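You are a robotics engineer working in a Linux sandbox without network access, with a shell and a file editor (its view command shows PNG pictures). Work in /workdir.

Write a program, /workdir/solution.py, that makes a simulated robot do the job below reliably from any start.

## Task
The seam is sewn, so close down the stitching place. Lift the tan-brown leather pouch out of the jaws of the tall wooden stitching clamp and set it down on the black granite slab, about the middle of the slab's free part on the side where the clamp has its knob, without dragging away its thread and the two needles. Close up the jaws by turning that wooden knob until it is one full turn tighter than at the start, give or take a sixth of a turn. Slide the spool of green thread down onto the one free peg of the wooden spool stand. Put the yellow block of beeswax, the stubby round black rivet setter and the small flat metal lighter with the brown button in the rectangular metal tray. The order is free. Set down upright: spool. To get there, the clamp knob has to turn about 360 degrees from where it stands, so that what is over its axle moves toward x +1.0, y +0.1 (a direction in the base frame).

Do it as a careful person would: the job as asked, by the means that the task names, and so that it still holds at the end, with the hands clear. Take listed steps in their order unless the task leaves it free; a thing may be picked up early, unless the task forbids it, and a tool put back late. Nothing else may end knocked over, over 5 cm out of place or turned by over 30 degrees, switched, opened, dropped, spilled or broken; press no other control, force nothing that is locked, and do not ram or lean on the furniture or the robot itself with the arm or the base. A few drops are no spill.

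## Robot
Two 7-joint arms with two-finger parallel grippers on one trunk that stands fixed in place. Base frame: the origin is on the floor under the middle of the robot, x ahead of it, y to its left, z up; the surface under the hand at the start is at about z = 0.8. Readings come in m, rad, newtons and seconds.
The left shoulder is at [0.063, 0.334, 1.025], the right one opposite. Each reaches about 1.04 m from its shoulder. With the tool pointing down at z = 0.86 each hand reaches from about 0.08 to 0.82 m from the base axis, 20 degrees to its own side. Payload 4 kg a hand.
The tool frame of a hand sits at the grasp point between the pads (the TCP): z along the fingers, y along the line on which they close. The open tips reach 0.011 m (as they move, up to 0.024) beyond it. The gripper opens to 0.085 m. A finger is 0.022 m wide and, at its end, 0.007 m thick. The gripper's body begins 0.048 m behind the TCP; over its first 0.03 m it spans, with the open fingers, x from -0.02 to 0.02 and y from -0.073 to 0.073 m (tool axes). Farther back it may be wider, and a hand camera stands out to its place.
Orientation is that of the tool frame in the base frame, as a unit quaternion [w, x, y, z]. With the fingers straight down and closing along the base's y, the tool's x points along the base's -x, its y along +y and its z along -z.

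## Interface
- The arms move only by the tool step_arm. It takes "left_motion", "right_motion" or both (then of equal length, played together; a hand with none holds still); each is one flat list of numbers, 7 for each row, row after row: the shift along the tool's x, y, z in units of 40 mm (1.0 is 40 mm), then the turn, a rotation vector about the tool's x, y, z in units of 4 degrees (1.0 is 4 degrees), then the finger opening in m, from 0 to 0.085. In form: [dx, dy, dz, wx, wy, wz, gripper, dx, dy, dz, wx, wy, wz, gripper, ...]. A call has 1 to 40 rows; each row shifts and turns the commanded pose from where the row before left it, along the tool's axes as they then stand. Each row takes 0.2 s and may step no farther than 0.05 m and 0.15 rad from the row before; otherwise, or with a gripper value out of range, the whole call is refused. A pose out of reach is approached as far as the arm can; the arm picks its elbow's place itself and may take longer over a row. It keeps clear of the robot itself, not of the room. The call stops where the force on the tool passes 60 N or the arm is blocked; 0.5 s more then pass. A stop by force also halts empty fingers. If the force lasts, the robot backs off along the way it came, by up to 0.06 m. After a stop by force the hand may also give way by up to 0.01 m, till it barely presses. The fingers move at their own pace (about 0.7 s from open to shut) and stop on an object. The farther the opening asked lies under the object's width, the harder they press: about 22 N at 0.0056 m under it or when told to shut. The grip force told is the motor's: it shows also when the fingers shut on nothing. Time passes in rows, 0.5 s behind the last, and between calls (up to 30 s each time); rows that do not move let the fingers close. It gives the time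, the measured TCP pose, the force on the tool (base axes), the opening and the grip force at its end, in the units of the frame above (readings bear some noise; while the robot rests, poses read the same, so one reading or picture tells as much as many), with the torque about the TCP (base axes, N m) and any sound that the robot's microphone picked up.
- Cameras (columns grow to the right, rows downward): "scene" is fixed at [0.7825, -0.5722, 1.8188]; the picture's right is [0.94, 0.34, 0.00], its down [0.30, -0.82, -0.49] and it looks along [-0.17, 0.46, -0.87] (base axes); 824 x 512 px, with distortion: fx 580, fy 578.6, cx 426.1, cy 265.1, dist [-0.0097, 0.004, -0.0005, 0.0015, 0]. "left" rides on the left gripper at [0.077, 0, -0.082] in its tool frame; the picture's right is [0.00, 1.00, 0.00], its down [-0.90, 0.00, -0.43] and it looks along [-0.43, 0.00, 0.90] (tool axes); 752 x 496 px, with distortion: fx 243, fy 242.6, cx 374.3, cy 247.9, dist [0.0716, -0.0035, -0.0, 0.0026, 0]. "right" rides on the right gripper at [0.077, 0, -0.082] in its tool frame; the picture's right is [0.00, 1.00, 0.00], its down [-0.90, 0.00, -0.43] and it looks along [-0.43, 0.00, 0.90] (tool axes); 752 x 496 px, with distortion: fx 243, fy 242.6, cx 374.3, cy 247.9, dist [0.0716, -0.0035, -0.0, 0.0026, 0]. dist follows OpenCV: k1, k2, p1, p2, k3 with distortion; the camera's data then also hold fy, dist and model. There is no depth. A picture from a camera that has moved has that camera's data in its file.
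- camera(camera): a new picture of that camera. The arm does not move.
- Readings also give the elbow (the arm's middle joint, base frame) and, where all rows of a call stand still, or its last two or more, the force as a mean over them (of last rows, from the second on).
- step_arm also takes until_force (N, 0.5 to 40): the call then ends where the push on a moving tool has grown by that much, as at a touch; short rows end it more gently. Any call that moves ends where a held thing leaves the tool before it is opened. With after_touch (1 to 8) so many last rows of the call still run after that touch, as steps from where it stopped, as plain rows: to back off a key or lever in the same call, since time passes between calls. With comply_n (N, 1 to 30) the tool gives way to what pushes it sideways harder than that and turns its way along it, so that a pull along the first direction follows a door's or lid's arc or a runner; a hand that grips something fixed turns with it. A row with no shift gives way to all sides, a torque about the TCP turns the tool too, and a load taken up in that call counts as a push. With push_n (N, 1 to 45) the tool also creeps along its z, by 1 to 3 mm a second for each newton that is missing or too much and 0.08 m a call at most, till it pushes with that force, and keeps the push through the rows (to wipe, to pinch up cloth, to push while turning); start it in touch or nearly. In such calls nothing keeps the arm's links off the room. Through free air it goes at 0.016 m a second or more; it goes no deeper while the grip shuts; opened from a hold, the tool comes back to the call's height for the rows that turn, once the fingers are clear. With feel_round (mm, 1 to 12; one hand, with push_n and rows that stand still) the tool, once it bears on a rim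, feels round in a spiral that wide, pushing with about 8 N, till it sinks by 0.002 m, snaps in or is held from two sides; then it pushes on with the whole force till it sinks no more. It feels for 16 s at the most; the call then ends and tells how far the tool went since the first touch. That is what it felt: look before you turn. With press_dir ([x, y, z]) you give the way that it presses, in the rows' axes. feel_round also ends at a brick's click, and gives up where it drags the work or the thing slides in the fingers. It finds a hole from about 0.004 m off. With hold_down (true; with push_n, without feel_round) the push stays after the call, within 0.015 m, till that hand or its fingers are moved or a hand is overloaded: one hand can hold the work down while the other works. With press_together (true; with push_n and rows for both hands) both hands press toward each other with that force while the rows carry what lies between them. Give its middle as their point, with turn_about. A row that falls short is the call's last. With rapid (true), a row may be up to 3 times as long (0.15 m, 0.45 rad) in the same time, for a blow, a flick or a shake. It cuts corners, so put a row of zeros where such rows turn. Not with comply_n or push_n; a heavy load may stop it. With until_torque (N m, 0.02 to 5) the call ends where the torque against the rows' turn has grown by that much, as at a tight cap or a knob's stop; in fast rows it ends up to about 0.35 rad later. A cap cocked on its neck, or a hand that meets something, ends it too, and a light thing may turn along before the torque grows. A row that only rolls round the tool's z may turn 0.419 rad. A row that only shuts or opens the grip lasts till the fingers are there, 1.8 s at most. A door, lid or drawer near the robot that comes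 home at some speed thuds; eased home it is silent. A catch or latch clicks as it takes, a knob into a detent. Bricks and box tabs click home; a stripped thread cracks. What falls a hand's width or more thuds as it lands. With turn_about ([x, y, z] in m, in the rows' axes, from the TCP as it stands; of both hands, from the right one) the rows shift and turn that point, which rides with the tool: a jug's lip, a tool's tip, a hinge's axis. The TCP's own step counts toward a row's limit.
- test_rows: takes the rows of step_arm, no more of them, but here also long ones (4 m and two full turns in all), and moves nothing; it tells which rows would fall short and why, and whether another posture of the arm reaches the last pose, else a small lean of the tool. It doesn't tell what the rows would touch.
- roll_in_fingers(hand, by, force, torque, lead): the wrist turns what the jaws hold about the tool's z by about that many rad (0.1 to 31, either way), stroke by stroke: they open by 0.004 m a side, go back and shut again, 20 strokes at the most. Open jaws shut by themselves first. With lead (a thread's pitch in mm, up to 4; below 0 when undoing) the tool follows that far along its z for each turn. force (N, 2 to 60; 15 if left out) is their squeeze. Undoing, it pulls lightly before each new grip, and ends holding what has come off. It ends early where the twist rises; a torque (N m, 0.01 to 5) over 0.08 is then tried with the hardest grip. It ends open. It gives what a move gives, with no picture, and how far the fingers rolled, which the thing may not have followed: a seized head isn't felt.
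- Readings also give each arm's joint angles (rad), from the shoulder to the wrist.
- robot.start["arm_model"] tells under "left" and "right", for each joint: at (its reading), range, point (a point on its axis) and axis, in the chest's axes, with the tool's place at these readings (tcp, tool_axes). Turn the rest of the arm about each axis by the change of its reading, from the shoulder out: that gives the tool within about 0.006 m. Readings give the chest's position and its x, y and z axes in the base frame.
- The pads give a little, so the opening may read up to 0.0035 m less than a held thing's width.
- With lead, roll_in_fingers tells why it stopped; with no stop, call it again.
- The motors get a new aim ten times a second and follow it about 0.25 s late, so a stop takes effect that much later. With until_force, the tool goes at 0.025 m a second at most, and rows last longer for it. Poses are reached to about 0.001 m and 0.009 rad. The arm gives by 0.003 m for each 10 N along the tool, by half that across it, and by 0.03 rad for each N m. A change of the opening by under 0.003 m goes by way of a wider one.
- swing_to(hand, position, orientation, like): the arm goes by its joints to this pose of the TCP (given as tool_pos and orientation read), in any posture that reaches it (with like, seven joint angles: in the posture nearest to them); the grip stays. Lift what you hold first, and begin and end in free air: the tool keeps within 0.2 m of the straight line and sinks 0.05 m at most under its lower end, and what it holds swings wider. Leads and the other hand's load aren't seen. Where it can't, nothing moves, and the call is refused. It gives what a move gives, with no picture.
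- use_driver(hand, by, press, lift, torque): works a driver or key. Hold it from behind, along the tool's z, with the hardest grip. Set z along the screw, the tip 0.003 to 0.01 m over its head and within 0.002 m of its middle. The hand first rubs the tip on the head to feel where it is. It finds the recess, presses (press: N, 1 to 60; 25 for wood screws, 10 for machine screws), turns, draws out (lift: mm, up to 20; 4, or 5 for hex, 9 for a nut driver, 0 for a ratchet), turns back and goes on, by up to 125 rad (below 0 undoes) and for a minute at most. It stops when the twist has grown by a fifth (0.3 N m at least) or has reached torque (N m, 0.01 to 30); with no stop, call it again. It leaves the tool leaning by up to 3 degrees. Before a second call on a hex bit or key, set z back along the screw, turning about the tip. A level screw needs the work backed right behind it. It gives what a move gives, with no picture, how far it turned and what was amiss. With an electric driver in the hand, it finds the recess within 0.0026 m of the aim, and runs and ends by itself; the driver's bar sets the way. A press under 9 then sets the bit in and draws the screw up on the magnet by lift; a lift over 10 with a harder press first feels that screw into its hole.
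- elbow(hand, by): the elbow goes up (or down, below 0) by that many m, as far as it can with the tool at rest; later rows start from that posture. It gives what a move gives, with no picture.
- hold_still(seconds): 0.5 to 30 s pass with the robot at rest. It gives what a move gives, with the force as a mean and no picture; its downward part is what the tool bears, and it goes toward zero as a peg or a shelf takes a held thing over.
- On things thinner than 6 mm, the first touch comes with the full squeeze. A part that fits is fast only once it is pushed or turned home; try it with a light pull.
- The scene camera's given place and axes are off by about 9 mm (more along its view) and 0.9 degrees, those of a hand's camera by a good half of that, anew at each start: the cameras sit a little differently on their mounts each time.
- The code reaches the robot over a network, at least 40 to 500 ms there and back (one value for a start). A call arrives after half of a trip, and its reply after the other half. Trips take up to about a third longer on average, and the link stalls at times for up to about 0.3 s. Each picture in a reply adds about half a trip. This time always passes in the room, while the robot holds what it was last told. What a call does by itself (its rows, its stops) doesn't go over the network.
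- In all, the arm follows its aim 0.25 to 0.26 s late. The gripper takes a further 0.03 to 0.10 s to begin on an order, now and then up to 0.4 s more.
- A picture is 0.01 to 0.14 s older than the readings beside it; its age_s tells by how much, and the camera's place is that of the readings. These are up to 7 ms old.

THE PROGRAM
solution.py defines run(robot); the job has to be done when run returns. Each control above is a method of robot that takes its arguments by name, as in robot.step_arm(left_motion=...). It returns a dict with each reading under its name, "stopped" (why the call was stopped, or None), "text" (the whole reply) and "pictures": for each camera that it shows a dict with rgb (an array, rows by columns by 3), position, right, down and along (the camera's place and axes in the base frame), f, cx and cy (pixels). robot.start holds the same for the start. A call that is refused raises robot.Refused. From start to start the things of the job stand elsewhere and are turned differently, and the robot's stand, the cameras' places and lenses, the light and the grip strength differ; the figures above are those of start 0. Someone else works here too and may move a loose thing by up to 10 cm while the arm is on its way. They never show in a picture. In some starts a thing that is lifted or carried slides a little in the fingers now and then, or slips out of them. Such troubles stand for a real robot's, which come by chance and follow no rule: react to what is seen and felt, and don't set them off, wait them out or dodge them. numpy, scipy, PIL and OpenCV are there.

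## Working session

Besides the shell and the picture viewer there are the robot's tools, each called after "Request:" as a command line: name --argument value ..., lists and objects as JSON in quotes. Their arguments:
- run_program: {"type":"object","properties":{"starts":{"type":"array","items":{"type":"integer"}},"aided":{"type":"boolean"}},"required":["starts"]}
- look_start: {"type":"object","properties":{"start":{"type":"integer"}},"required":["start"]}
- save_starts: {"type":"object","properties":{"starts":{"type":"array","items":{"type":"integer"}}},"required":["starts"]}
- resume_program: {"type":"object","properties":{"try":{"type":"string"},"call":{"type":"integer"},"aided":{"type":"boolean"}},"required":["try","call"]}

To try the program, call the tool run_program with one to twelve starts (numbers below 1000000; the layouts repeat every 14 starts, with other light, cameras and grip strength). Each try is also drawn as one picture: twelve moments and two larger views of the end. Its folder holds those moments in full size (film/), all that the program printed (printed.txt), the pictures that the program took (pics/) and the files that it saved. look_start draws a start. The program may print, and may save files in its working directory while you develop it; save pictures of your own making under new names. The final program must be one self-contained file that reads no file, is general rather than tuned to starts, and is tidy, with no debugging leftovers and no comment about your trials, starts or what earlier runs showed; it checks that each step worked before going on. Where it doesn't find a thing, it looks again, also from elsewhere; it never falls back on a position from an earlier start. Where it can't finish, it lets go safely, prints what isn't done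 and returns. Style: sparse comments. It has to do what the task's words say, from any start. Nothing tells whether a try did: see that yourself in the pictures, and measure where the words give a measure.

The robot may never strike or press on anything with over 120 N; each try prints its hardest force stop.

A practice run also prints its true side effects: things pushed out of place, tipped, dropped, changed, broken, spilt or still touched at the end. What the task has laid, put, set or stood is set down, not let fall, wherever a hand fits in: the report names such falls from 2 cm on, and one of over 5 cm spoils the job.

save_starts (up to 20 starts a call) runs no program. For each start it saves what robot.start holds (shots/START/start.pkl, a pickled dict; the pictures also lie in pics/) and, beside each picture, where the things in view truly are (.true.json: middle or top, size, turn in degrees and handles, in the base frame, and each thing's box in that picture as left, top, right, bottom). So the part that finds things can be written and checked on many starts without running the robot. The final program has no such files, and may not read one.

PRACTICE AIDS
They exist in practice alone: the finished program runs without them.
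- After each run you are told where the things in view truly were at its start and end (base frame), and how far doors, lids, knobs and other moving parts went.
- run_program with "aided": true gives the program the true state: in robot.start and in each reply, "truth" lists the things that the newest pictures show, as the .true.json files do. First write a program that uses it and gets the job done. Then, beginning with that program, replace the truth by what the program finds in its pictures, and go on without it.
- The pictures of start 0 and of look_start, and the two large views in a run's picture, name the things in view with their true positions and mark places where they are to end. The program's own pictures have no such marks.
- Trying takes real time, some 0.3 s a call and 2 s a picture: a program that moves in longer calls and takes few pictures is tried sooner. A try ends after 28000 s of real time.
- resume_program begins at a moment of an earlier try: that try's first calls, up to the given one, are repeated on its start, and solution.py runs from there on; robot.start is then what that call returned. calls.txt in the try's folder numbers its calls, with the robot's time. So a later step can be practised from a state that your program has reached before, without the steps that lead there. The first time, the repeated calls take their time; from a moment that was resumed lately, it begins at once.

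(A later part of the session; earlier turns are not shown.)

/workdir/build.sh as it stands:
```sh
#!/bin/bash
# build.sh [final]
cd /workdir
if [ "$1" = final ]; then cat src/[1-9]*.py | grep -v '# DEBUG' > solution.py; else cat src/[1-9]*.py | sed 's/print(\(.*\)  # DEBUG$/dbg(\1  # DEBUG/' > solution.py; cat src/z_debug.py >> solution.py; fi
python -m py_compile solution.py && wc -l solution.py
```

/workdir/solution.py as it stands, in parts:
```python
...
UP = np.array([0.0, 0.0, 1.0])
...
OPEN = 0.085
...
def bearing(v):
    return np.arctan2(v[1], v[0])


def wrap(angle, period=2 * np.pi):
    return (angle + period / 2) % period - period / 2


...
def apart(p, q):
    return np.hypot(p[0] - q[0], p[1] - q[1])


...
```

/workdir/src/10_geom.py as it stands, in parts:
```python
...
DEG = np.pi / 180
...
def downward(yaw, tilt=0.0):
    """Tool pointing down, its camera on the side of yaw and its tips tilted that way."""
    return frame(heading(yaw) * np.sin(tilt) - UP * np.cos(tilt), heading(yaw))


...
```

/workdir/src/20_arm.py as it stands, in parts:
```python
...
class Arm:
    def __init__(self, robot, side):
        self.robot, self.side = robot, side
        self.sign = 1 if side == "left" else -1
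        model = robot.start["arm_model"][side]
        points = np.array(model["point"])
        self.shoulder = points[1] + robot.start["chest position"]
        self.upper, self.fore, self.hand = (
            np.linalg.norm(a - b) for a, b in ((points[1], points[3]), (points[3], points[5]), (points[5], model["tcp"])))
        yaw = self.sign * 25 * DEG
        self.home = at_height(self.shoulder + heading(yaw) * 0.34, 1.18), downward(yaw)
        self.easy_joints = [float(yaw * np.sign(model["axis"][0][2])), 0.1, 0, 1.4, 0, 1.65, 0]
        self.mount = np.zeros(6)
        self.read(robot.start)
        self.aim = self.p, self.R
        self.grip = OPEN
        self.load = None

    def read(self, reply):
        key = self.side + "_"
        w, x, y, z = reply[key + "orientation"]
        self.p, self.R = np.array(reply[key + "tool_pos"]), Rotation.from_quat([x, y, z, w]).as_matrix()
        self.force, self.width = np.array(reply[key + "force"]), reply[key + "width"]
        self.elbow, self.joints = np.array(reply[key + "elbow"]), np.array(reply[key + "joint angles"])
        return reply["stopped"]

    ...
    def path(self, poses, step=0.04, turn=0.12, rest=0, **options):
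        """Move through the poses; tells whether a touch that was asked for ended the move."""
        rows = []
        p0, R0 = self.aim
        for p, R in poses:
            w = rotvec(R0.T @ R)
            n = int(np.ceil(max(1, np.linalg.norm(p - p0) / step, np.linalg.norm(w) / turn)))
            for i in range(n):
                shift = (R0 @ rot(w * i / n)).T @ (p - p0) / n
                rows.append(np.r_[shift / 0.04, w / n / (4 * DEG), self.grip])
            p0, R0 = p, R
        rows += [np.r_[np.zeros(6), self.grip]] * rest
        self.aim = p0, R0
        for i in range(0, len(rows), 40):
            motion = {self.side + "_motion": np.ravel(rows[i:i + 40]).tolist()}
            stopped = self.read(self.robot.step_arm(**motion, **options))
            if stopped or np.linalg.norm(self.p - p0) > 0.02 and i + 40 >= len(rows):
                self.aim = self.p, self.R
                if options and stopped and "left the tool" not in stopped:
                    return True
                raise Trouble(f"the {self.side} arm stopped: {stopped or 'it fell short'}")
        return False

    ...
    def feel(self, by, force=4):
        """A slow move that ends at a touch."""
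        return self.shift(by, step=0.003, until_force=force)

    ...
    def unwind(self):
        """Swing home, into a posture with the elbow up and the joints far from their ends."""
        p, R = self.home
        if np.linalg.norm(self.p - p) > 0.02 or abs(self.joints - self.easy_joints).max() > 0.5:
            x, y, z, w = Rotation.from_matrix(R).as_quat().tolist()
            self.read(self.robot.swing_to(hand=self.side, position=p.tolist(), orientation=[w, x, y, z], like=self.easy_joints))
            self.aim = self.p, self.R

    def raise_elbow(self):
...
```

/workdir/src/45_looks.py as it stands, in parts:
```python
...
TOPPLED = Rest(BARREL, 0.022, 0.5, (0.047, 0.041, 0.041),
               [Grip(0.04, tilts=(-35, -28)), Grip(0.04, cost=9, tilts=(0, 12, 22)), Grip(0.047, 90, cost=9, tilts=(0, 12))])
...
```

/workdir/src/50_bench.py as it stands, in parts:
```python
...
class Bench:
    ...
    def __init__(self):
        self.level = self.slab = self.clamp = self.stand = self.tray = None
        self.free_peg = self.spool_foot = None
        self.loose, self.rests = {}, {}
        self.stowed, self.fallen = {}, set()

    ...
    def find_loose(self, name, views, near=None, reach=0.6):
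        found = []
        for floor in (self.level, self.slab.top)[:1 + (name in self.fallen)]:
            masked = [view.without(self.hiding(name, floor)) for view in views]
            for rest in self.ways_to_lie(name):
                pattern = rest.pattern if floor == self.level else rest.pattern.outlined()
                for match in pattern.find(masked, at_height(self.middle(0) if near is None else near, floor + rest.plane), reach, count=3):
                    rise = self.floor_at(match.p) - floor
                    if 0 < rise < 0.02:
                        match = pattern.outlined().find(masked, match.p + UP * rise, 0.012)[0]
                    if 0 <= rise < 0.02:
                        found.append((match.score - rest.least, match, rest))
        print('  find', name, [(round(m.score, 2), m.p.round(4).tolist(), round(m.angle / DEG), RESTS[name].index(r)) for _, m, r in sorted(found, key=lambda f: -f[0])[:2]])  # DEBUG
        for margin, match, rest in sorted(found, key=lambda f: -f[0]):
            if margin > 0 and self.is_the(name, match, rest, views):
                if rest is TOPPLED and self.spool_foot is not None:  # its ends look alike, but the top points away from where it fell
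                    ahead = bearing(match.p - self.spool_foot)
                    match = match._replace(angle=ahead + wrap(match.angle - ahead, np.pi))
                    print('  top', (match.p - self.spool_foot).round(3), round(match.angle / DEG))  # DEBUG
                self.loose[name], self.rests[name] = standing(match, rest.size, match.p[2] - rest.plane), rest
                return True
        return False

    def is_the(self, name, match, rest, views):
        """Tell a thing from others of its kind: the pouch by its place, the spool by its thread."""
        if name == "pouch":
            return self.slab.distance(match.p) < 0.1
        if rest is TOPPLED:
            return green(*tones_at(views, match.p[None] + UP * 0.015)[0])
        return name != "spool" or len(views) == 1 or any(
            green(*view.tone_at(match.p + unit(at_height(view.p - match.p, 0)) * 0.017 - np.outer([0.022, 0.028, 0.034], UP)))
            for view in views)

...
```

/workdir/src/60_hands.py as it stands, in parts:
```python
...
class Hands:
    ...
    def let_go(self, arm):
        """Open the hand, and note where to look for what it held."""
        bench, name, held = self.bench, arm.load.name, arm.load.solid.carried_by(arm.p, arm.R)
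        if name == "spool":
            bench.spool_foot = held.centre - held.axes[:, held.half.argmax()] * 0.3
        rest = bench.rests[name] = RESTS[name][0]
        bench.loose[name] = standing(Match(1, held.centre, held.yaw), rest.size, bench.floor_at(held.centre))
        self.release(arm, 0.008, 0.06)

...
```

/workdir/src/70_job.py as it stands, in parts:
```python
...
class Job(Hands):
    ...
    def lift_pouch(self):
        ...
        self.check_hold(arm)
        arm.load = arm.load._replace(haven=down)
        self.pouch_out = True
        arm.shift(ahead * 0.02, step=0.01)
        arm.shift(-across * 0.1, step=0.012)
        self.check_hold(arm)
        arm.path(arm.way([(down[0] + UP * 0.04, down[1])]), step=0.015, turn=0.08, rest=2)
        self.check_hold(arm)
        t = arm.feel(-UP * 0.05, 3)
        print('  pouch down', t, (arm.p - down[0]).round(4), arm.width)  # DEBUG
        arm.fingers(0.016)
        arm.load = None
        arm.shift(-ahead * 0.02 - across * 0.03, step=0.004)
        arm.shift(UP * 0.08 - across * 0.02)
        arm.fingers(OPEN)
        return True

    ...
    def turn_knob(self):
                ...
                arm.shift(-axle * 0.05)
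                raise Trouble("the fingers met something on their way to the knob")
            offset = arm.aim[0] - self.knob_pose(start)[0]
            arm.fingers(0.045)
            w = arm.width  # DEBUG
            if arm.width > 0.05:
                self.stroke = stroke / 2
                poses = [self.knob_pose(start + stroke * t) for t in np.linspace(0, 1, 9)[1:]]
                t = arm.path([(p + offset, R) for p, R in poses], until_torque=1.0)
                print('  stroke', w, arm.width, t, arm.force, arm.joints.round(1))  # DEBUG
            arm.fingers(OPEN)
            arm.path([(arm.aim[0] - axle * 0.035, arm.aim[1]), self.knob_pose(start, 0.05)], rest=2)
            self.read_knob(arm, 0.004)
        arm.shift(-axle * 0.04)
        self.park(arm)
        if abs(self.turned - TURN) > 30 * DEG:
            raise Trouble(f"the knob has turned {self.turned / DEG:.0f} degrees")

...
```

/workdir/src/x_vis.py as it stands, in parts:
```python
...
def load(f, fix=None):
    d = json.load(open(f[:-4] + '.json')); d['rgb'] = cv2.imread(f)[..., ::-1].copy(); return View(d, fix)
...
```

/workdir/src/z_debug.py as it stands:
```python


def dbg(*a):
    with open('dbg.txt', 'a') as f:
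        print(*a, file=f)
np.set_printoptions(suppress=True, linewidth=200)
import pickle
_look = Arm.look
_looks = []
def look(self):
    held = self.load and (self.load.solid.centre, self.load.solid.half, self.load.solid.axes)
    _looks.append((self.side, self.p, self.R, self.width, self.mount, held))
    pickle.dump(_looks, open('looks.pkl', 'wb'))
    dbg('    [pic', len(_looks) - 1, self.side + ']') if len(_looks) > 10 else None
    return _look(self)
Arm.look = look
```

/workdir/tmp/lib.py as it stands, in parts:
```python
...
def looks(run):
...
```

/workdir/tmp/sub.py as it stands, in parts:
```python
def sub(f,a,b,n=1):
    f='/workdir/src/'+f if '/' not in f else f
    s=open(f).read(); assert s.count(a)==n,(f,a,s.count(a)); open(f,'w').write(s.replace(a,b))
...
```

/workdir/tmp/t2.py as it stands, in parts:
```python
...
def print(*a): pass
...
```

```bash
cd /workdir && for s in 1 13; do echo "== $s"; grep -v '\[pic' runs/017_start$s/dbg.txt | cut -c1-220; done; for s in 0 2 6 11; do echo "== $s"; grep -e DROP -e top -e relay runs/017_start$s/dbg.txt; done; tail -15 runs/017_start1/calls.txt | cut -c1-250
```

```text
== 1
## find
  tray 0.88 [-0.1287 -0.3764  0.    ]
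  find setter [(0.71, [0.8065, -0.0623, 0.8107], 5, 0), (0.49, [0.2072, -0.4309, 0.8107], 85, 0)]
  find lighter [(0.63, [0.3572, -0.0959, 0.8117], 151, 0), (0.36, [0.2665, 0.3263, 0.8117], 88, 0)]
  find wax [(0.8, [0.6455, 0.3575, 0.8137], -49, 0), (0.27, [0.6519, 0.3355, 0.8137], 79, 0)]
  find spool [(0.81, [0.5238, 0.2762, 0.8477], 0, 0), (0.19, [1.1373, -0.3965, 0.8477], 0, 0)]
level 0.8006964621914855 knob [0.7104 0.104  0.8807] 3.5 peg [0.4017 0.0998 0.8147] tray [ 0.4213 -0.2764  0.8157]
## put the spool on its peg
  find spool [(0.81, [0.5237, 0.2761, 0.8477], 0, 0), (0.12, [0.4828, 0.3112, 0.8477], 0, 0)]
  find wax [(-0.0, [0.5285, 0.2405, 0.8137], -115, 0), (0.0, [0.5615, 0.2405, 0.8137], -115, 0)]
  take spool left [0.5237 0.2761 0.8361] [ 0. -0.  0.] 7 0.057
  again 0.78 [0.0008 0.0001 0.    ] 0
  grip False [ 0.      0.0001 -0.0003] 0.0379 [1.4 0.6 0.2]
  DROP spool [0.537 0.158 0.902] 5 13
!! Trouble('the held thing left the tool') 
## put the spool on its peg
  find spool [(0.56, [0.4947, 0.1685, 0.8227], 11, 1), (0.38, [0.6382, 0.1507, 0.8397], 5, 1)]
  find spool [(0.87, [0.4948, 0.1688, 0.8227], 11, 1), (0.35, [0.7215, 0.3676, 0.8527], -1, 1)]
  top [-0.043  0.009  0.234] 191
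  find spool [(0.72, [0.4977, 0.1696, 0.8227], 10, 1), (0.48, [0.4237, 0.0935, 0.8367], 0, 1)]
  top [-0.04   0.01   0.234] 190
  take spool right [0.4977 0.1696 0.8256] [ 0. -0.  0.] -39 0.056
  again 0.63 [-0.0091 -0.0018  0.    ] 1
  grip False [-0.0001 -0.0007  0.0003] 0.038 [0.2 0.  1.8]
  relay spool
  find spool [(0.73, [0.4536, -0.0027, 0.8227], -2, 1), (0.45, [0.4185, 0.0663, 0.8367], -1, 1)]
  top [-0.3    0.002  0.   ] 178
  find lighter [(0.63, [0.3577, -0.0962, 0.8117], 150, 0), (0.31, [0.3859, -0.1046, 0.8117], -29, 0)]
  take spool right [ 0.4489 -0.0026  0.8279] [ -1. -35.   0.] 120 0.056
  again 0.33 [ 0.016 -0.     0.   ] 0
  grip False [ 0.0009 -0.0006 -0.0006] 0.038 [-0.2  0.5  0.2]
!! Trouble('the right arm stopped: stopped in row 24 (right hand): the held thing left the tool; the commanded pose is now the measured one') 
## put the spool on its peg
!! Refused('it found no way there; nothing moved') Traceback (most recent call last):
  File "solution.py", line 1426, in attempt
    step()
    ~~~~^^
  File "solution.py", line 1324, in seat_spool
    arm = self.fetch("spool", self.peg_pose)
  File "solution.py", line 1002, in fetch
    arm = self.pick(name, *places, self.spare_pose)
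  File "solution.py", line 964, in pick
    view = self.look_at(before, 0.17, grasp and grasp.arm, grasp.R if grasp and bench.rests[name] is not TOPPLED else None)
  File "solution.py", line 911, in look_at
    self.travel(arm, p, axes)
    ~~~~~~~~~~~^^^^^^^^^^^^^^
  File "solution.py", line 847, in travel
    self.park(other)
    ~~~~~~~~~^^^^^^^
  File "solution.py", line 860, in park
    arm.unwind()
    ~~~~~~~~~~^^
  File "solution.py", line 258, in unwind
    self.read(self.robot.swing_to(hand=self.side, position=p.tolist(), orientation=[w, x, y, z], like=self.easy_joints))
              ~~~~~~~~~~~~~~~~~~~^^^^^^^^^^^^^^^^^^^^^^^^^^^^^^^^^^^^^^^^^^^^^^^^^^^^^^^^^^^^^^^^^^^^^^^^^^^^^^^^^^^^^^
    return self._answer()
           ~~~~~~~~~~~~^^
Refused: it found no way there; nothing moved

## put the spool on its peg
  find spool [(0.64, [0.4011, 0.0192, 0.8227], 92, 1), (0.26, [0.3942, 0.0648, 0.8367], 1, 1)]
  top [-0.028 -0.043  0.217] -88
  find spool [(0.69, [0.4009, 0.0214, 0.8227], 91, 1), (0.41, [0.3919, 0.0705, 0.8367], 2, 1)]
  top [-0.028 -0.041  0.217] -89
  find lighter [(0.62, [0.3574, -0.0958, 0.8117], 151, 0), (0.33, [0.2731, 0.0048, 0.8117], 92, 0)]
  take spool left [0.401  0.0167 0.8279] [35.  1. -0.] -34 0.056
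  again 0.23 [-0.0005  0.016   0.    ] -5
  grip False [ 0.0001  0.0005 -0.0006] 0.038 [-0.7  0.   0.1]
  stand [-0.0013 -0.0004  0.    ] [0.4004 0.0993 0.8147] 132
  down True [-0.      0.0008  0.0011] 0.038 [-0.3 -0.2  0.1]
  seated 0.95 [0.001  0.0032 0.    ]
## back
## back
!! Refused('it found no way there; nothing moved') Traceback (most recent call last):
  File "solution.py", line 1426, in attempt
    step()
    ~~~~^^
  File "solution.py", line 860, in park
    arm.unwind()
    ~~~~~~~~~~^^
  File "solution.py", line 258, in unwind
    self.read(self.robot.swing_to(hand=self.side, position=p.tolist(), orientation=[w, x, y, z], like=self.easy_joints))
              ~~~~~~~~~~~~~~~~~~~^^^^^^^^^^^^^^^^^^^^^^^^^^^^^^^^^^^^^^^^^^^^^^^^^^^^^^^^^^^^^^^^^^^^^^^^^^^^^^^^^^^^^^
    return self._answer()
           ~~~~~~~~~~~~^^
Refused: it found no way there; nothing moved

## back
!! Refused('it found no way there; nothing moved') Traceback (most recent call last):
  File "solution.py", line 1426, in attempt
    step()
    ~~~~^^
  File "solution.py", line 860, in park
    arm.unwind()
    ~~~~~~~~~~^^
  File "solution.py", line 258, in unwind
    self.read(self.robot.swing_to(hand=self.side, position=p.tolist(), orientation=[w, x, y, z], like=self.easy_joints))
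              ~~~~~~~~~~~~~~~~~~~^^^^^^^^^^^^^^^^^^^^^^^^^^^^^^^^^^^^^^^^^^^^^^^^^^^^^^^^^^^^^^^^^^^^^^^^^^^^^^^^^^^^^^
    return self._answer()
           ~~~~~~~~~~~~^^
Refused: it found no way there; nothing moved

## back
!! Refused('it found no way there; nothing moved') Traceback (most recent call last):
  File "solution.py", line 1426, in attempt
    step()
    ~~~~^^
  File "solution.py", line 860, in park
    arm.unwind()
    ~~~~~~~~~~^^
  File "solution.py", line 258, in unwind
    self.read(self.robot.swing_to(hand=self.side, position=p.tolist(), orientation=[w, x, y, z], like=self.easy_joints))
              ~~~~~~~~~~~~~~~~~~~^^^^^^^^^^^^^^^^^^^^^^^^^^^^^^^^^^^^^^^^^^^^^^^^^^^^^^^^^^^^^^^^^^^^^^^^^^^^^^^^^^^^^^
    return self._answer()
           ~~~~~~~~~~~~^^
Refused: it found no way there; nothing moved

== 13
## find
  tray 0.88 [-0.1894 -0.2444  0.    ]
  find setter [(0.74, [0.7556, -0.0128, 0.8095], 5, 0), (0.53, [0.4851, -0.0585, 0.8095], -76, 0)]
  find lighter [(0.65, [0.4855, -0.0589, 0.8105], 101, 0), (0.36, [0.4912, -0.087, 0.8105], -78, 0)]
  find wax [(0.89, [0.5359, 0.3292, 0.8125], 35, 0), (0.35, [0.5515, 0.3415, 0.8125], 39, 0)]
  find spool [(0.72, [0.3858, 0.5624, 0.8465], 0, 0), (0.2, [1.1153, -0.3732, 0.8465], 0, 0)]
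level 0.7995100243098773 knob [0.6587 0.1525 0.8795] 3.0 peg [0.3511 0.1491 0.8135] tray [ 0.3606 -0.1444  0.8145]
## put the spool on its peg
  find spool [(0.77, [0.3855, 0.563, 0.8465], 0, 0), (0.12, [0.3054, 0.5546, 0.8465], 0, 0)]
  take spool left [0.3855 0.563  0.8349] [ 0. -0.  0.] -6 0.057
  again 0.83 [-0.0003  0.      0.    ] 0
  grip False [ 0.0009 -0.0011 -0.0002] 0.0399 [-0.2 -0.5  0.5]
  DROP spool [0.485 0.304 0.905] 12 20
!! Trouble('the held thing left the tool') 
## put the spool on its peg
  find spool [(0.72, [0.4656, 0.2841, 0.8215], 46, 1), (0.38, [0.3742, 0.2205, 0.8355], 2, 1)]
  top [0.002 0.008 0.227] 46
  find wax [(0.31, [0.528, 0.3147, 0.8125], -56, 0), (0.23, [0.5194, 0.3337, 0.8125], -72, 0)]
  take spool left [0.4656 0.2841 0.8236] [ 0. -0.  0.] -37 0.063
  again 0.69 [0.     0.0004 0.    ] 1
  grip False [-0.0009  0.001   0.0001] 0.0469 [ 0.   0.7 -0.2]
  relay spool
  find spool [(0.74, [0.4218, -0.0006, 0.8215], 59, 1), (0.19, [0.3789, -0.0865, 0.8215], -68, 1)]
  top [0.152 0.259 0.002] 59
  find lighter [(0.68, [0.4851, -0.0593, 0.8105], 100, 0), (0.41, [0.4909, -0.0873, 0.8105], -78, 0)]
  take spool right [0.4242 0.0034 0.8267] [-30.  18.   0.] 12 0.056
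  again 0.47 [-0.0097 -0.016   0.    ] -2
  grip False [-0.0008  0.      0.0002] 0.0379 [-0.5 -0.5  0.1]
  stand [0.0001 0.0016 0.    ] [0.3512 0.1507 0.8135] 20
  down True [-0.0006 -0.0011  0.0011] 0.0379 [ 0.4 -0.4  0.6]
  seated 0.86 [0.0001 0.0003 0.    ]
## back
## back
== 0
  DROP spool [0.54  0.084 0.91 ] 12 19
  DROP spool [ 0.49  -0.023  0.913] 12 16
  top [0.074 0.009 0.219] -12
  top [0.07  0.01  0.219] -11
  relay spool
  top [0.258 0.147 0.   ] 30
== 2
  DROP spool [0.431 0.072 0.902] 8 16
  top [-0.022  0.018  0.231] 177
  top [-0.021  0.018  0.231] 178
  relay spool
  top [0.    0.301 0.002] 91
== 6
  DROP spool [0.482 0.474 0.903] 9 19
  DROP spool [0.514 0.445 0.9  ] 5 15
  DROP spool [0.391 0.295 0.913] 10 14
  DROP spool [0.377 0.259 0.911] 7 10
  top [0.079 0.024 0.218] 0
  top [0.074 0.024 0.218] 0
  relay spool
  top [ 0.261 -0.149  0.001] -31
== 11
  DROP spool [0.383 0.328 0.907] 8 13
  DROP spool [0.437 0.325 0.901] 6 12
  top [-0.009  0.01   0.231] 174
  relay spool
  top [-0.296  0.001  0.001] 179
75 245.4 s step_arm
76 245.8 s camera
77 250.2 s step_arm
78 251.5 s step_arm
79 253.2 s step_arm
80 260.4 s step_arm
81 260.7 s camera
82 262.9 s step_arm
83 264.4 s step_arm
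84 269.5 s step_arm
85 270.8 s step_arm
86 273.1 s step_arm
87 273.4 s camera
88 278.1 s step_arm
89 284.0 s swing_to
```

```bash
cd /workdir && cat runs/017_start1/calls.txt | sed -n 50,76p | cut -c1-200; ls runs/017_start1; cat > tmp/probe.py <<'EOF'

def run(robot):
    s = robot.start
    dbg({k: s[k] for k in s if k.startswith('right_')})
    from scipy.spatial.transform import Rotation
    p = [0.371, -0.478, 1.18]
    x, y, z, w = Rotation.from_matrix(downward(-25 * DEG)).as_quat().tolist()
    r = robot.hold_still(seconds=0.5)
    dbg(r['text'])
EOF
cat src/10_geom.py src/z_debug.py | grep -v -e '^_look' -e 'Arm.look' > /dev/null; python - <<'EOF'
import pickle
s=pickle.load(open('/workdir/shots/0/start.pkl','rb'))
for side in ('left','right'):
    m=s['arm_model'][side]
    print(side, m['at'], m['range'], m['axis'])
EOF
```

```text
50 164.7 s step_arm
51 166.6 s step_arm
52 168.3 s step_arm
53 171.9 s step_arm
54 175.7 s step_arm
55 177.0 s step_arm
56 179.0 s step_arm
57 184.8 s step_arm
58 185.2 s camera
59 189.3 s step_arm
60 195.9 s step_arm
61 196.3 s camera
62 200.9 s step_arm
63 202.4 s step_arm
64 204.0 s step_arm
65 210.2 s step_arm
66 211.5 s step_arm
67 213.7 s step_arm
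68 223.2 s step_arm
69 229.2 s step_arm
70 229.6 s camera
71 234.6 s step_arm
72 234.9 s camera
73 240.4 s step_arm
74 243.9 s step_arm
75 245.4 s step_arm
76 245.8 s camera
calls.txt
dbg.txt
film
film.png
looks.pkl
pics
printed.txt
solution.py
left [0.67422, 0.21433, -0.01972, 1.21388, 0.00506, 1.71269, 2.44992] [[-3.05433, 3.05433], [-2.19911, 2.19911], [-3.05433, 3.05433], [0.03491, 2.53073], [-3.05433, 3.05433], [-2.04204, 2.04204], [-3.05433, 3.05433]] [[0.0, 0.0, -1.0], [0.6243, 0.7812, 0.0], [0.1662, -0.1328, 0.9771], [0.6392, 0.769, -0.0042], [0.7616, -0.6323, 0.142], [0.6386, 0.7695, 0.0008], [0.001, 0.0002, -1.0]]
right [1.45718, -0.13195, 0.85748, 1.40115, 0.1028, 1.82457, 2.56302] [[-3.05433, 3.05433], [-2.19911, 2.19911], [-3.05433, 3.05433], [0.03491, 2.53073], [-3.05433, 3.05433], [-2.04204, 2.04204], [-3.05433, 3.05433]] [[0.0, 0.0, 1.0], [-0.9935, 0.1134, 0.0], [0.0149, 0.1307, -0.9913], [-0.5651, 0.819, 0.0995], [-0.8105, -0.5286, -0.2523], [-0.5463, 0.8376, 0.0002], [-0.0009, -0.0008, 1.0]]
```

View /workdir/runs/017_start1/film.png

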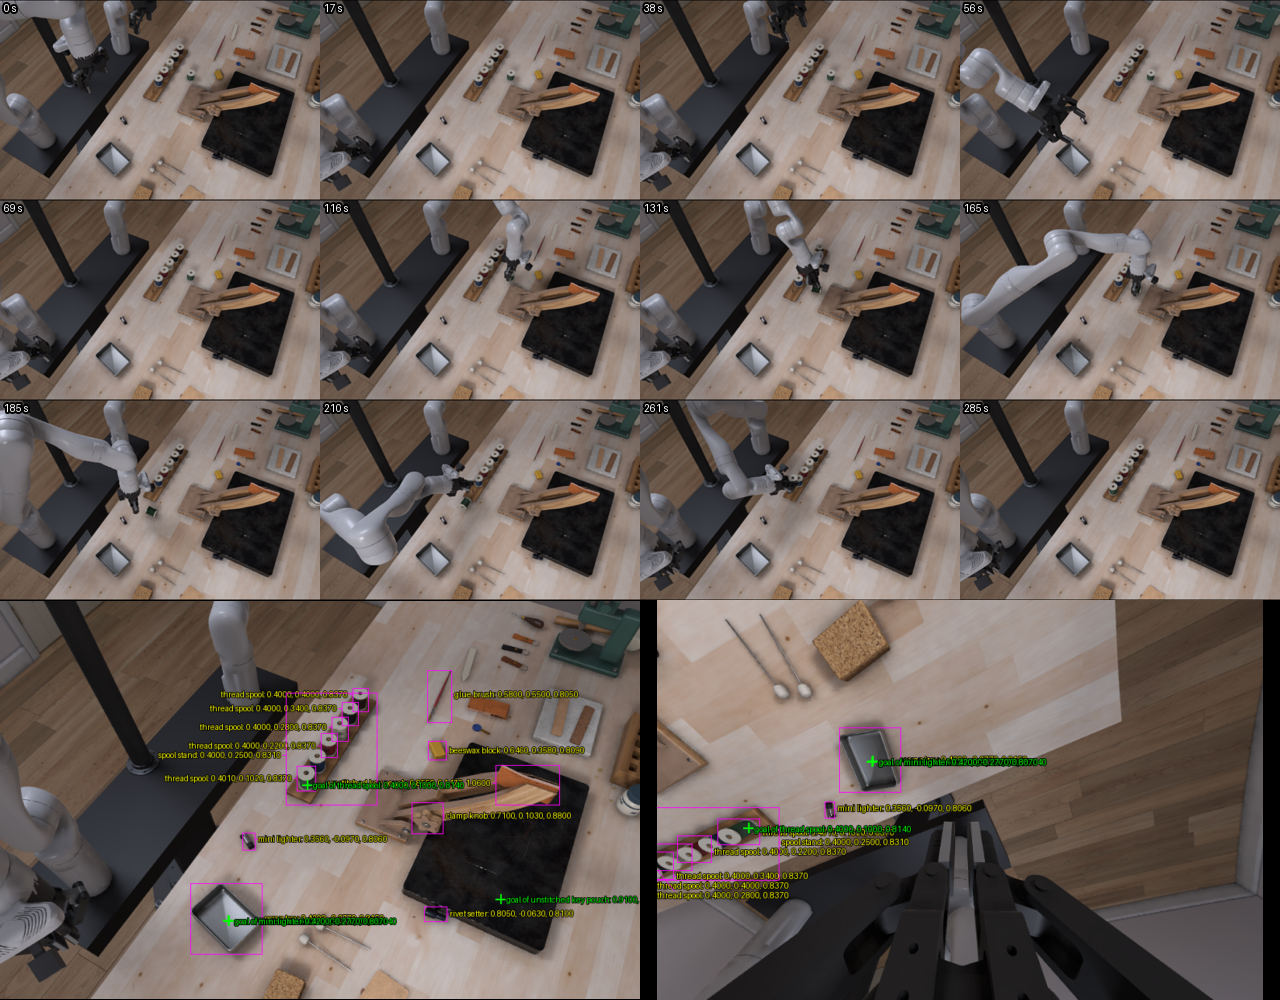

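```bash
cd /workdir && cat > src/z_probe.py <<'EOF'


def run(robot):
    s = robot.start
    print({k: s[k] for k in s if k.startswith('right_')})
    p = [0.371, -0.478, 1.18]
    x, y, z, w = Rotation.from_matrix(downward(-25 * DEG)).as_quat().tolist()
    easy = [-25 * DEG, 0.1, 0, 1.4, 0, 1.65, 0]
    def show(label, f):
        try:
            r = f()
            print(label, r['right_joint angles'], r['right_elbow'], r['right_tool_pos'], r['stopped'])
            return True
        except robot.Refused as e:
            print(label, 'refused', e)
    swing = lambda **k: robot.swing_to(hand='right', position=p, orientation=[w, x, y, z], **k)
    show('like', lambda: swing(like=easy))
    show('elbow', lambda: robot.elbow(hand='right', by=0.5))
    show('like', lambda: swing(like=easy))
    show('free', lambda: swing())
    show('like', lambda: swing(like=easy))
EOF
./build.sh && cat src/z_probe.py >> solution.py
```

```text
1462 solution.py
```

Request:
resume_program --try "017_start1" --call 69 --aided true

```text
start 1: the program ran to its end; ended at 242 s after 5 calls; force stops 0; side effects: spool tipped; picture: runs/018_start1/film.png
truly, at the start (base frame, m): unstitched key pouch middle [0.855, 0.147, 1.06], turned -87.0 degrees; granite slab east end top [0.91, 0.025, 0.83], turned -90.0 degrees; clamp knob middle [0.71, 0.103, 0.88], turned to 0.0 degrees (shut -660.0, open 1800.0); thread spool middle [0.523, 0.276, 0.823], turned 69.0 degrees; sixth spool peg top [0.4, 0.1, 0.814], turned -90.0 degrees; beeswax block middle [0.646, 0.358, 0.809], turned 131.0 degrees; scrap tray top [0.42, -0.277, 0.804], turned 166.0 degrees; rivet setter middle [0.805, -0.063, 0.81], turned -85.0 degrees; scrap tray middle [0.42, -0.277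, 0.815], turned 166.0 degrees; mini lighter middle [0.356, -0.097, 0.806], turned 60.0 degrees; thread spool middle [0.4, 0.16, 0.837], turned -10.0 degrees; thread spool middle [0.4, 0.22, 0.837], turned -30.0 degrees; thread spool middle [0.4, 0.28, 0.837], turned -50.0 degrees; lighter button middle [0.338, -0.094, 0.806], slid to -0.0 (shut 0.0, open 0.003); spool stand middle [0.4, 0.25, 0.831], turned -90.0 degrees; thread spool middle [0.4, 0.34, 0.837], turned -70.0 degrees
truly, at the end (base frame, m): unstitched key pouch middle [0.855, 0.147, 1.06], turned -87.0 degrees; granite slab east end top [0.91, 0.025, 0.83], turned -90.0 degrees; clamp knob middle [0.71, 0.103, 0.88], turned to 0.0 degrees (shut -660.0, open 1800.0); thread spool middle [0.405, 0.072, 0.833], turned 13.0 degrees; sixth spool peg top [0.4, 0.1, 0.814], turned -90.0 degrees; beeswax block middle [0.646, 0.358, 0.809], turned 131.0 degrees; scrap tray top [0.42, -0.277, 0.804], turned 166.0 degrees; rivet setter middle [0.805, -0.063, 0.81], turned -85.0 degrees; scrap tray middle [0.42, -0.277, 0.815], turned 166.0 degrees; mini lighter middle [0.356, -0.097, 0.806], turned 60.0 degrees; thread spool middle [0.4, 0.16, 0.837], turned -10.0 degrees; thread spool middle [0.4, 0.22, 0.837], turned -30.0 degrees; spool stand middle [0.4, 0.25, 0.831], turned -90.0 degrees; thread spool middle [0.4, 0.28, 0.837], turned -50.0 degrees; thread spool middle [0.4, 0.34, 0.837], turned -70.0 degrees; lighter button middle [0.338, -0.094, 0.806], slid to -0.0 (shut 0.0, open 0.003)
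truly, parts that move: clamp knob turns from -660 (shut) to 1800 (open) degrees: 0 at the start, 0 to 0 on the way, 0 at the end; lighter button slides from 0 (shut) to 3 (open) mm: -0 at the start, -0 to -0 on the way, -0 at the end; moving jaw slides from -6 (shut) to 15 (open) mm: 0 at the start, 0 to 0 on the way, 0 at the end
{'right_tool_pos': [0.3739, -0.478, 1.1808], 'right_orientation': [0.001, 0.978, -0.211, 0.0], 'right_force': [-0.5, -0.3, 0.5], 'right_mean force': [-0.32, -0.04, 0.22], 'right_moment': [0.0, -0.01, -0.04], 'right_width': 0.0079, 'right_grasp_force': 0.0, 'right_joint angles': [0.429, 0.105, 1.005, 1.361, 3.054, -1.724, -3.005], 'right_elbow': [0.1064, -0.3171, 1.4421]}
like [-0.379, 0.08, 0.079, 1.346, -0.007, 1.717, 0.019] [0.088, -0.3454, 1.4434] [0.3715, -0.4784, 1.1801] None
elbow refused 0.5 is not a number from -0.4 to 0.4
like [-0.377, 0.08, 0.08, 1.346, -0.007, 1.717, 0.019] [0.088, -0.3454, 1.4434] [0.3713, -0.4783, 1.1802] None
free [-0.377, 0.08, 0.08, 1.346, -0.007, 1.717, 0.019] [0.088, -0.3454, 1.4434] [0.3713, -0.4783, 1.1802] None
like [-0.377, 0.08, 0.08, 1.346, -0.007, 1.717, 0.019] [0.088, -0.3454, 1.4434] [0.3713, -0.4783, 1.1802] None
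```

```bash
cd /workdir && for f in $(grep -l -e "left the tool" -e "slipped out" runs/0{07,08,09,10,11,12,15}*/dbg.txt); do echo "== $f"; grep -v '\[pic' $f | grep -B3 -A6 -e "left the tool" -e "slipped out" | cut -c1-200; done
```

```text
== runs/015_start140009/dbg.txt
  take spool left [0.3811 0.5828 0.8353] [ 0. -0.  0.] 7 0.057
  again 0.83 [-0.      0.0002  0.    ] 0
  grip False [-0.0016  0.0036 -0.0007] 0.0408 [1.  0.7 0.8]
!! Trouble('the left arm stopped: stopped in row 15 (left hand): the held thing left the tool; the commanded pose is now the measured one') 
## put the spool on its peg
  find spool [(0.7, [0.4945, 0.3954, 0.8469], 0, 0), (0.35, [0.4929, 0.3923, 0.8219], -71, 1)]
  find spool [(0.87, [0.4951, 0.3952, 0.8469], 0, 0), (0.42, [0.3804, 0.4585, 0.8359], -1, 1)]
  take spool left [0.4951 0.3952 0.8353] [ 0. -0.  0.] 7 0.057
  again 0.73 [0.     0.0001 0.    ] 0
  grip False [ 0.0005  0.0006 -0.001 ] 0.0406 [-0.2 -0.2  0.2]grep: runs/007*/dbg.txt: No such file or directory
grep: runs/012*/dbg.txt: No such file or directory
```

```bash
cd /workdir && grep -l -e "left the tool" -e "slipped out" runs/*/printed.txt; for s in 009_start25 009_start14 009_start17 008_start3 010_start28 010_start37 010_start39 011_start45; do echo "== $s"; grep -e While -e "Not done" runs/$s/printed.txt | cut -c1-200 | head -5; done; python - <<'EOF'
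import pickle,numpy as np
np.set_printoptions(suppress=True,precision=3)
L=pickle.load(open('/workdir/runs/015_start140009/looks.pkl','rb'))
print(len(L))
EOF
grep -n -B12 -A8 "left the tool" runs/015_start140009/dbg.txt | cut -c1-160; grep peg runs/015_start140009/dbg.txt | head -1
```

```text
runs/003_start3/printed.txt
runs/013_start1/printed.txt
runs/013_start12/printed.txt
runs/013_start45/printed.txt
runs/013_start5/printed.txt
runs/013_start6/printed.txt
runs/013_start9/printed.txt
runs/014_start0/printed.txt
runs/014_start11/printed.txt
runs/014_start2/printed.txt
runs/014_start6/printed.txt
runs/014_start9/printed.txt
runs/015_start140009/printed.txt
runs/016_start0/printed.txt
runs/016_start1/printed.txt
runs/016_start11/printed.txt
runs/016_start13/printed.txt
runs/016_start2/printed.txt
runs/016_start6/printed.txt
runs/016_start8/printed.txt
runs/016_start9/printed.txt
runs/017_start0/printed.txt
runs/017_start1/printed.txt
runs/017_start11/printed.txt
runs/017_start13/printed.txt
runs/017_start2/printed.txt
runs/017_start6/printed.txt
== 009_start25
== 009_start14
== 009_start17
== 008_start3
== 010_start28
== 010_start37
== 010_start39
== 011_start45
46
44-    [pic 21 right]
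45-  star 0.68 [-0.0004 -0.      0.0025] 1.9 282 [-0.1  1.2 -0.7  1.4 -1.2  0.7  2.5] 1.162
46-  stroke 0.0639 0.0631 False [ 0.2 -0.3  3.4] [ 0.1  1.3 -0.4  1.  -1.   1.   1.5]
47-    [pic 22 right]
48-  star 0.71 [-0.0008 -0.      0.0029] -36.8 323 [-0.1  1.2 -0.7  1.3 -1.2  0.7  2.5] 1.1624
49-## put the spool on its peg
50-    [pic 23 left]
51-  find spool [(0.82, [0.3811, 0.5828, 0.8469], 0, 0), (0.13, [0.3139, 0.5533, 0.8469], 0, 0)]
52-  take spool left [0.3811 0.5828 0.8353] [ 0. -0.  0.] 7 0.057
53-    [pic 24 left]
54-  again 0.83 [-0.      0.0002  0.    ] 0
55-  grip False [-0.0016  0.0036 -0.0007] 0.0408 [1.  0.7 0.8]
56:!! Trouble('the left arm stopped: stopped in row 15 (left hand): the held thing left the tool; the commanded pose is now the measured one') 
57-## put the spool on its peg
58-    [pic 25 left]
59-  find spool [(0.7, [0.4945, 0.3954, 0.8469], 0, 0), (0.35, [0.4929, 0.3923, 0.8219], -71, 1)]
60-    [pic 26 left]
61-  find spool [(0.87, [0.4951, 0.3952, 0.8469], 0, 0), (0.42, [0.3804, 0.4585, 0.8359], -1, 1)]
62-  take spool left [0.4951 0.3952 0.8353] [ 0. -0.  0.] 7 0.057
63-    [pic 27 left]
64-  again 0.73 [0.     0.0001 0.    ] 0
level 0.7999182641070374 knob [0.6591 0.1525 0.8799] 3.2 peg [0.3507 0.1489 0.8139] tray [0.4769 0.0003 0.8149]
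```

```bash
cd /workdir && cat tmp/sub.py && python - <<'EOF'
exec(open('/workdir/tmp/sub.py').read())
sub('src/20_arm.py', '''        self.aim = self.p, self.R
        self.grip = OPEN
        self.load = None
''', '''        self.aim = self.p, self.R
        self.grip = OPEN
        self.load, self.trail = None, []
''')
sub('src/20_arm.py', '''        rows = []
        p0, R0 = self.aim
        for p, R in poses:
            w = rotvec''', '''        rows, (p0, R0) = [], self.aim
        self.trail = [p0] + [p for p, _ in poses]
        for p, R in poses:
            w = rotvec''')
sub('src/20_arm.py', '''        if np.linalg.norm(self.p - p) > 0.02 or abs(self.joints - self.easy_joints).max() > 0.5:
            x, y, z, w = Rotation.from_matrix(R).as_quat().tolist()
            self.read(self.robot.swing_to(hand=self.side, position=p.tolist(), orientation=[w, x, y, z], like=self.easy_joints))
            self.aim = self.p, self.R
''', '''        orientation = np.roll(Rotation.from_matrix(R).as_quat(), 1).tolist()
        for rise in (0, 0.12, 0):
            if np.linalg.norm(self.p - p) > 0.02 or abs(self.joints - self.easy_joints).max() > 0.5:
                with contextlib.suppress(self.robot.Refused):
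                    self.read(self.robot.swing_to(hand=self.side, position=(p + UP * rise).tolist(),
                                                  orientation=orientation, like=self.easy_joints))
                    self.aim = self.p, self.R
''')
sub('src/60_hands.py', '''            bench.spool_foot = held.centre - held.axes[:, held.half.argmax()] * 0.3
''', '''            bench.spool_trail = arm.trail, held.axes[:, held.half.argmax()]
''')
sub('src/50_bench.py', "self.free_peg = self.spool_foot = None", "self.free_peg = self.spool_trail = None")
sub('src/50_bench.py', '''                if rest is TOPPLED and self.spool_foot is not None:  # its ends look alike, but the top points away from where it fell
                    ahead = bearing(match.p - self.spool_foot)
                    match = match._replace(angle=ahead + wrap(match.angle - ahead, np.pi))
                    print('  top', (match.p - self.spool_foot).round(3), round(match.angle / DEG))  # DEBUG
''', '''                if rest is TOPPLED and self.spool_trail:
                    match = self.top_first(match)
''')
sub('src/50_bench.py', '''    def is_the(self''', '''    def top_first(self, match):
        """A toppled spool's ends look alike, but its top points the way it leant or away from where it came from."""
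        trail, axis = self.spool_trail
        nearest = np.argmin([apart(p, match.p) for p in trail])
        ahead = bearing(match.p - trail[max(nearest - 1, 0)] + axis * 0.3)
        print('  top', (match.p - trail[max(nearest - 1, 0)]).round(3), axis.round(2), round((ahead + wrap(match.angle - ahead, np.pi)) / DEG))  # DEBUG
        return match._replace(angle=ahead + wrap(match.angle - ahead, np.pi))

    def is_the(self''')
sub('src/70_job.py', '''        t = arm.feel(-UP * 0.05, 3)
        print('  pouch down', t, (arm''', '''        arm.feel(-UP * 0.05, 3)
        print('  pouch down', (arm''')
sub('src/70_job.py', '''                t = arm.path([(p + offset, R) for p, R in poses], until_torque=1.0)
                print('  stroke', w, arm.width, t, arm.force''', '''                arm.path([(p + offset, R) for p, R in poses], until_torque=1.0)
                print('  stroke', w, arm.width, arm.force''')
EOF
printf '\n\n' >> src/45_looks.py
./build.sh final; awk '{ if (length($0) > 125) print FILENAME": "FNR": "length($0) }' solution.py | wc -l; awk '{ if (length($0) > 135) print FNR": "length($0)": "$0 }' solution.py
```

```text
def sub(f,a,b,n=1):
    f='/workdir/src/'+f if '/' not in f else f
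    s=open(f).read(); assert s.count(a)==n,(f,a,s.count(a)); open(f,'w').write(s.replace(a,b))
def cut(f,a,b,new):
    f='/workdir/src/'+f
    s=open(f).read(); i=s.index(a); j=s.index(b,i+1) if b else len(s); open(f,'w').write(s[:i]+new+s[j:])
1427 solution.py
24
580: 142: BARREL = Pattern(0.031, 0.002, np.pi, 0.4, None, (plate(0.047, 0.041), WHITE), (plate(0.039, 0.041), (0, 0, 0)), (plate(0.039, 0.036), GREEN))
595: 140:     "lighter": [Rest(pattern, 0.011, 0.5, (0.042, 0.02, 0.013), [Grip(0.0145, along=-0.004), Grip(0.042, 90, across=-0.003 * side, cost=9)])
718: 139:                 for match in pattern.find(masked, at_height(self.middle(0) if near is None else near, floor + rest.plane), reach, count=3):
951: 136:         """A loose thing in the frame of a hand at this pose, with its z the way that is to end up; a slanting hand rights the spool."""
958: 138:         """The best grasp for which one of the places, each a function of arm, held box and width, has a pose to put the thing down in."""
994: 140:             if min(solid.distance(spot) for solid in solids) > 0.06 and all(bare(*tone) for tone in tones_at(self.overview, spot + around)):
997: 139:                     turns = [turn for turn in turns if self.room(arm, spot + UP * 0.025, downward(turn, -35 * DEG), opening=0.056) > 0.005]
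999: 138:                 poses = [(p, R) for p, R in poses if min(self.room(arm, p + UP * up, R, opening=width + 0.01) for up in (0, 0.06)) > 0.01]
1301: 136:         return max((pose for pose, room in zip(poses, rooms) if room > 0.004), key=lambda pose: -abs(arm.twist(*pose)[1]), default=None)
1418: 138:     steps = [("lay the pouch on the slab", job.lay_pouch), ("turn the knob", job.turn_knob), ("put the spool on its peg", job.seat_spool)]
```

```bash
cd /workdir && for f in src/[1-9]*.py; do grep -v '# DEBUG' $f | awk -v f=$f '{ if (length($0) > 120) print f": "$0 }'; done; cat > tmp/unused.py <<'EOF'
import ast,collections,re
src=open('/workdir/solution.py').read(); t=ast.parse(src)
words=collections.Counter(re.findall(r'[A-Za-z_]\w*',src))
for n in ast.walk(t):
    if isinstance(n,(ast.FunctionDef,ast.ClassDef)) and words[n.name]<2: print('unused def',n.name)
    if isinstance(n,(ast.Import,ast.ImportFrom)):
        for a in n.names:
            if words[a.asname or a.name]<2: print('unused import',a.name)
for n in t.body:
    if isinstance(n,ast.Assign):
        for x in ast.walk(n):
            if isinstance(x,ast.Name) and isinstance(x.ctx,ast.Store) and words[x.id]<2: print('unused global',x.id)
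for f in ast.walk(t):
    if isinstance(f,ast.FunctionDef):
        st={x.id for x in ast.walk(f) if isinstance(x,ast.Name) and isinstance(x.ctx,ast.Store)}|{a.arg for a in f.args.args}
        ld={x.id for x in ast.walk(f) if isinstance(x,ast.Name) and isinstance(x.ctx,ast.Load)}
        u=st-ld-{'_','self'}
        if u: print(f.name,u)
st={x.attr for x in ast.walk(t) if isinstance(x,ast.Attribute) and isinstance(x.ctx,ast.Store)}
ld={x.attr for x in ast.walk(t) if isinstance(x,ast.Attribute) and isinstance(x.ctx,ast.Load)}
print('attrs',st-ld)
EOF
python tmp/unused.py
```

```text
src/20_arm.py:             np.linalg.norm(a - b) for a, b in ((points[1], points[3]), (points[3], points[5]), (points[5], model["tcp"])))
src/20_arm.py:         view = View(self.robot.camera(camera=self.side)["pictures"][self.side], (self.p, self.R), self.width, self.mount)
src/30_view.py: TONES = np.array([[1 / 3, 1 / 3, 1 / 3], [2.5, -2.5, 0], [1, 1, -2]])  # lightness, redness, yellowness against the bench
src/40_match.py:         return np.float32(self.features(image, np.ones_like(window), pixel) * window[..., None]), window, inside / inside.sum()
src/45_looks.py:                           (plate(0.013, 0.0145, at=(-0.014, 0)), BLACK), (plate(0.008, 0.009, at=(0.0167, 0.0065 * side)), BLACK))
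src/45_looks.py: SETTER = Pattern(0.025, 0.002, 2 * np.pi, 0.4, black, (plate(0.044, 0.012), BLACK), (plate(0.025, 0.0195, at=(-0.0105, 0)), BLACK))
src/45_looks.py: BARREL = Pattern(0.031, 0.002, np.pi, 0.4, None, (plate(0.047, 0.041), WHITE), (plate(0.039, 0.041), (0, 0, 0)), (plate(0.039, 0.036), GREEN))
src/45_looks.py:                [Grip(0.04, tilts=(-35, -28)), Grip(0.04, cost=9, tilts=(0, 12, 22)), Grip(0.047, 90, cost=9, tilts=(0, 12))])
src/45_looks.py:     "lighter": [Rest(pattern, 0.011, 0.5, (0.042, 0.02, 0.013), [Grip(0.0145, along=-0.004), Grip(0.042, 90, across=-0.003 * side, cost=9)])
src/45_looks.py:     "spool": [Rest(FLANGE, 0.047, 0.58, (0.041, 0.041, 0.047), [Grip(0.041, turn) for turn in range(0, 180, 15)], 0.013), TOPPLED],
src/45_looks.py:                    [Grip(0.052, along=k, cost=10 * abs(k), tilts=(0, 12, 22, 32, 42, 52)) for k in (0, 0.015, -0.015, 0.03, -0.03)])],
src/50_bench.py:             if match.score > 0.25 and self.slab.distance(match.p) < 0.13 and abs(wrap(match.angle - ahead, np.pi)) < 0.7:
src/50_bench.py:             self.tray = standing(match._replace(angle=before + wrap(match.angle - before, np.pi)), (0.13, 0.09, 0.03), self.level)
src/50_bench.py:             for match in rest.pattern.outlined().find([view], at_height(tray.centre, floor + rest.plane), 0.055, count=4):
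src/50_bench.py:                 for match in pattern.find(masked, at_height(self.middle(0) if near is None else near, floor + rest.plane), reach, count=3):
src/50_bench.py:             green(*view.tone_at(match.p + unit(at_height(view.p - match.p, 0)) * 0.017 - np.outer([0.022, 0.028, 0.034], UP)))
src/50_bench.py:         return [self.stand] + [self.stand.part((along, 0, 0.031), (0.01, 0.01, 0.048) if i == self.free_peg else (0.041, 0.041, 0.048))
src/60_hands.py: SURVEY = [(0.32, 0.10, 1.22, 0, 28), (0.28, 0.02, 1.14, 50, 3), (0.42, -0.08, 1.13, -10, 52), (0.32, -0.22, 1.15, -75, 10),
src/60_hands.py: SECOND_SURVEY = [(0.42, 0.02, 1.2, 20, 35), (0.22, -0.1, 1.16, -20, 15), (0.34, 0.12, 1.16, 40, 30), (0.42, -0.2, 1.2, -35, 40)]
src/60_hands.py: # What a hand holds: its name, its box in the tool frame, its width between the pads and a pose in which to put it down safely.
src/60_hands.py:         """The lowest and shortest way that keeps clear of the solids; only right above its ends may it come as near as they are."""
src/60_hands.py:             return self.room(arm, q, axes, solids, load=load) >= min([0.015] + [room + apart(q, end) / 2 for end, room in ends])
src/60_hands.py:             leans = [downward(out + turn * DEG, tilt * DEG) for tilt in (10, 25, 0, 40) for turn in (0, 45, -45, 90, -90)]
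src/60_hands.py:                     room = min(self.room(arm, p + UP * up, R, solids, opening=grip.width + spare) for up in (0, 0.02, 0.065))
src/60_hands.py:                         options.append((cost - 400 * min(room, spare / 2), Grasp(arm, p, R, grip.width + spare, grip.width)))
src/60_hands.py:         """A loose thing in the frame of a hand at this pose, with its z the way that is to end up; a slanting hand rights the spool."""
src/60_hands.py:         """The best grasp for which one of the places, each a function of arm, held box and width, has a pose to put the thing down in."""
src/60_hands.py:         return next((g for place in places for g in grasps if place(g.arm, self.held_box(name, g.p, g.R), g.width)), None)
src/60_hands.py:             view = self.look_at(before, 0.17, grasp and grasp.arm, grasp.R if grasp and bench.rests[name] is not TOPPLED else None)
src/60_hands.py:             if min(solid.distance(spot) for solid in solids) > 0.06 and all(bare(*tone) for tone in tones_at(self.overview, spot + around)):
src/60_hands.py:                     turns = [turn for turn in turns if self.room(arm, spot + UP * 0.025, downward(turn, -35 * DEG), opening=0.056) > 0.005]
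src/60_hands.py:                 poses = [(p, R) for p, R in poses if min(self.room(arm, p + UP * up, R, opening=width + 0.01) for up in (0, 0.06)) > 0.01]
src/60_hands.py:         """Feel the load down to a pose, and try beside it where it meets something early; gives the height that is left."""
src/60_hands.py:             arm.path([(at_height(arm.aim[0], max(start[2], arm.aim[0][2])), arm.aim[1]), (start, R)], step=0.012, rest=2)
src/60_hands.py:         away = max((solid.axes[:, 1] * side for side in (1, -1)), key=lambda d: bench.slab.distance(solid.centre + d * 0.01))
src/60_hands.py:             if min(self.room(arm, p + UP * up, R, bench.solids(but=name), opening=0) for up in (0, 0.03, 0.065)) > 0.002:
src/70_job.py:         """Look at the pouch's face and along its upper edge; tells whether it is in the jaws, and corrects its place."""
src/70_job.py:         return max((pose for pose, room in zip(poses, rooms) if room > 0.004), key=lambda pose: -abs(arm.twist(*pose)[1]), default=None)
src/70_job.py:         beside = [0.0035 * (x * i + y * j) for i, j in ((1, 0), (-1, 0), (0, 1), (0, -1), (2, 0), (-2, 0), (3, 0), (-3, 0))]
src/70_job.py:         spots = np.array(list(itertools.product(np.arange(-22, 23) * 0.002, np.arange(-14, 15) * 0.002, [held.half[2] - 0.011])))
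src/70_job.py:             if all(self.room(arm, pose[0] + UP * up, pose[1], solids, opening=width + 0.006) > 0.003 for up in (0, 0.06)):
src/70_job.py:         if not -0.006 < self.lower(arm, p, R, 0.04, [x * 0.004, R[:, 1] * 0.004, R[:, 1] * -0.004, x * 0.01], 0.008) < 0.016:
src/70_job.py:     steps = [("lay the pouch on the slab", job.lay_pouch), ("turn the knob", job.turn_knob), ("put the spool on its peg", job.seat_spool)]
src/70_job.py:     steps += [(f"put the {name} in the tray", functools.partial(job.stow, name)) for name in ("wax", "lighter", "setter")]
unused import minimize
unused def run
grey {'light'}
drab {'light'}
waxen {'light'}
white {'yellow'}
green {'yellow'}
tanned {'light'}
attrs {'force'}
```

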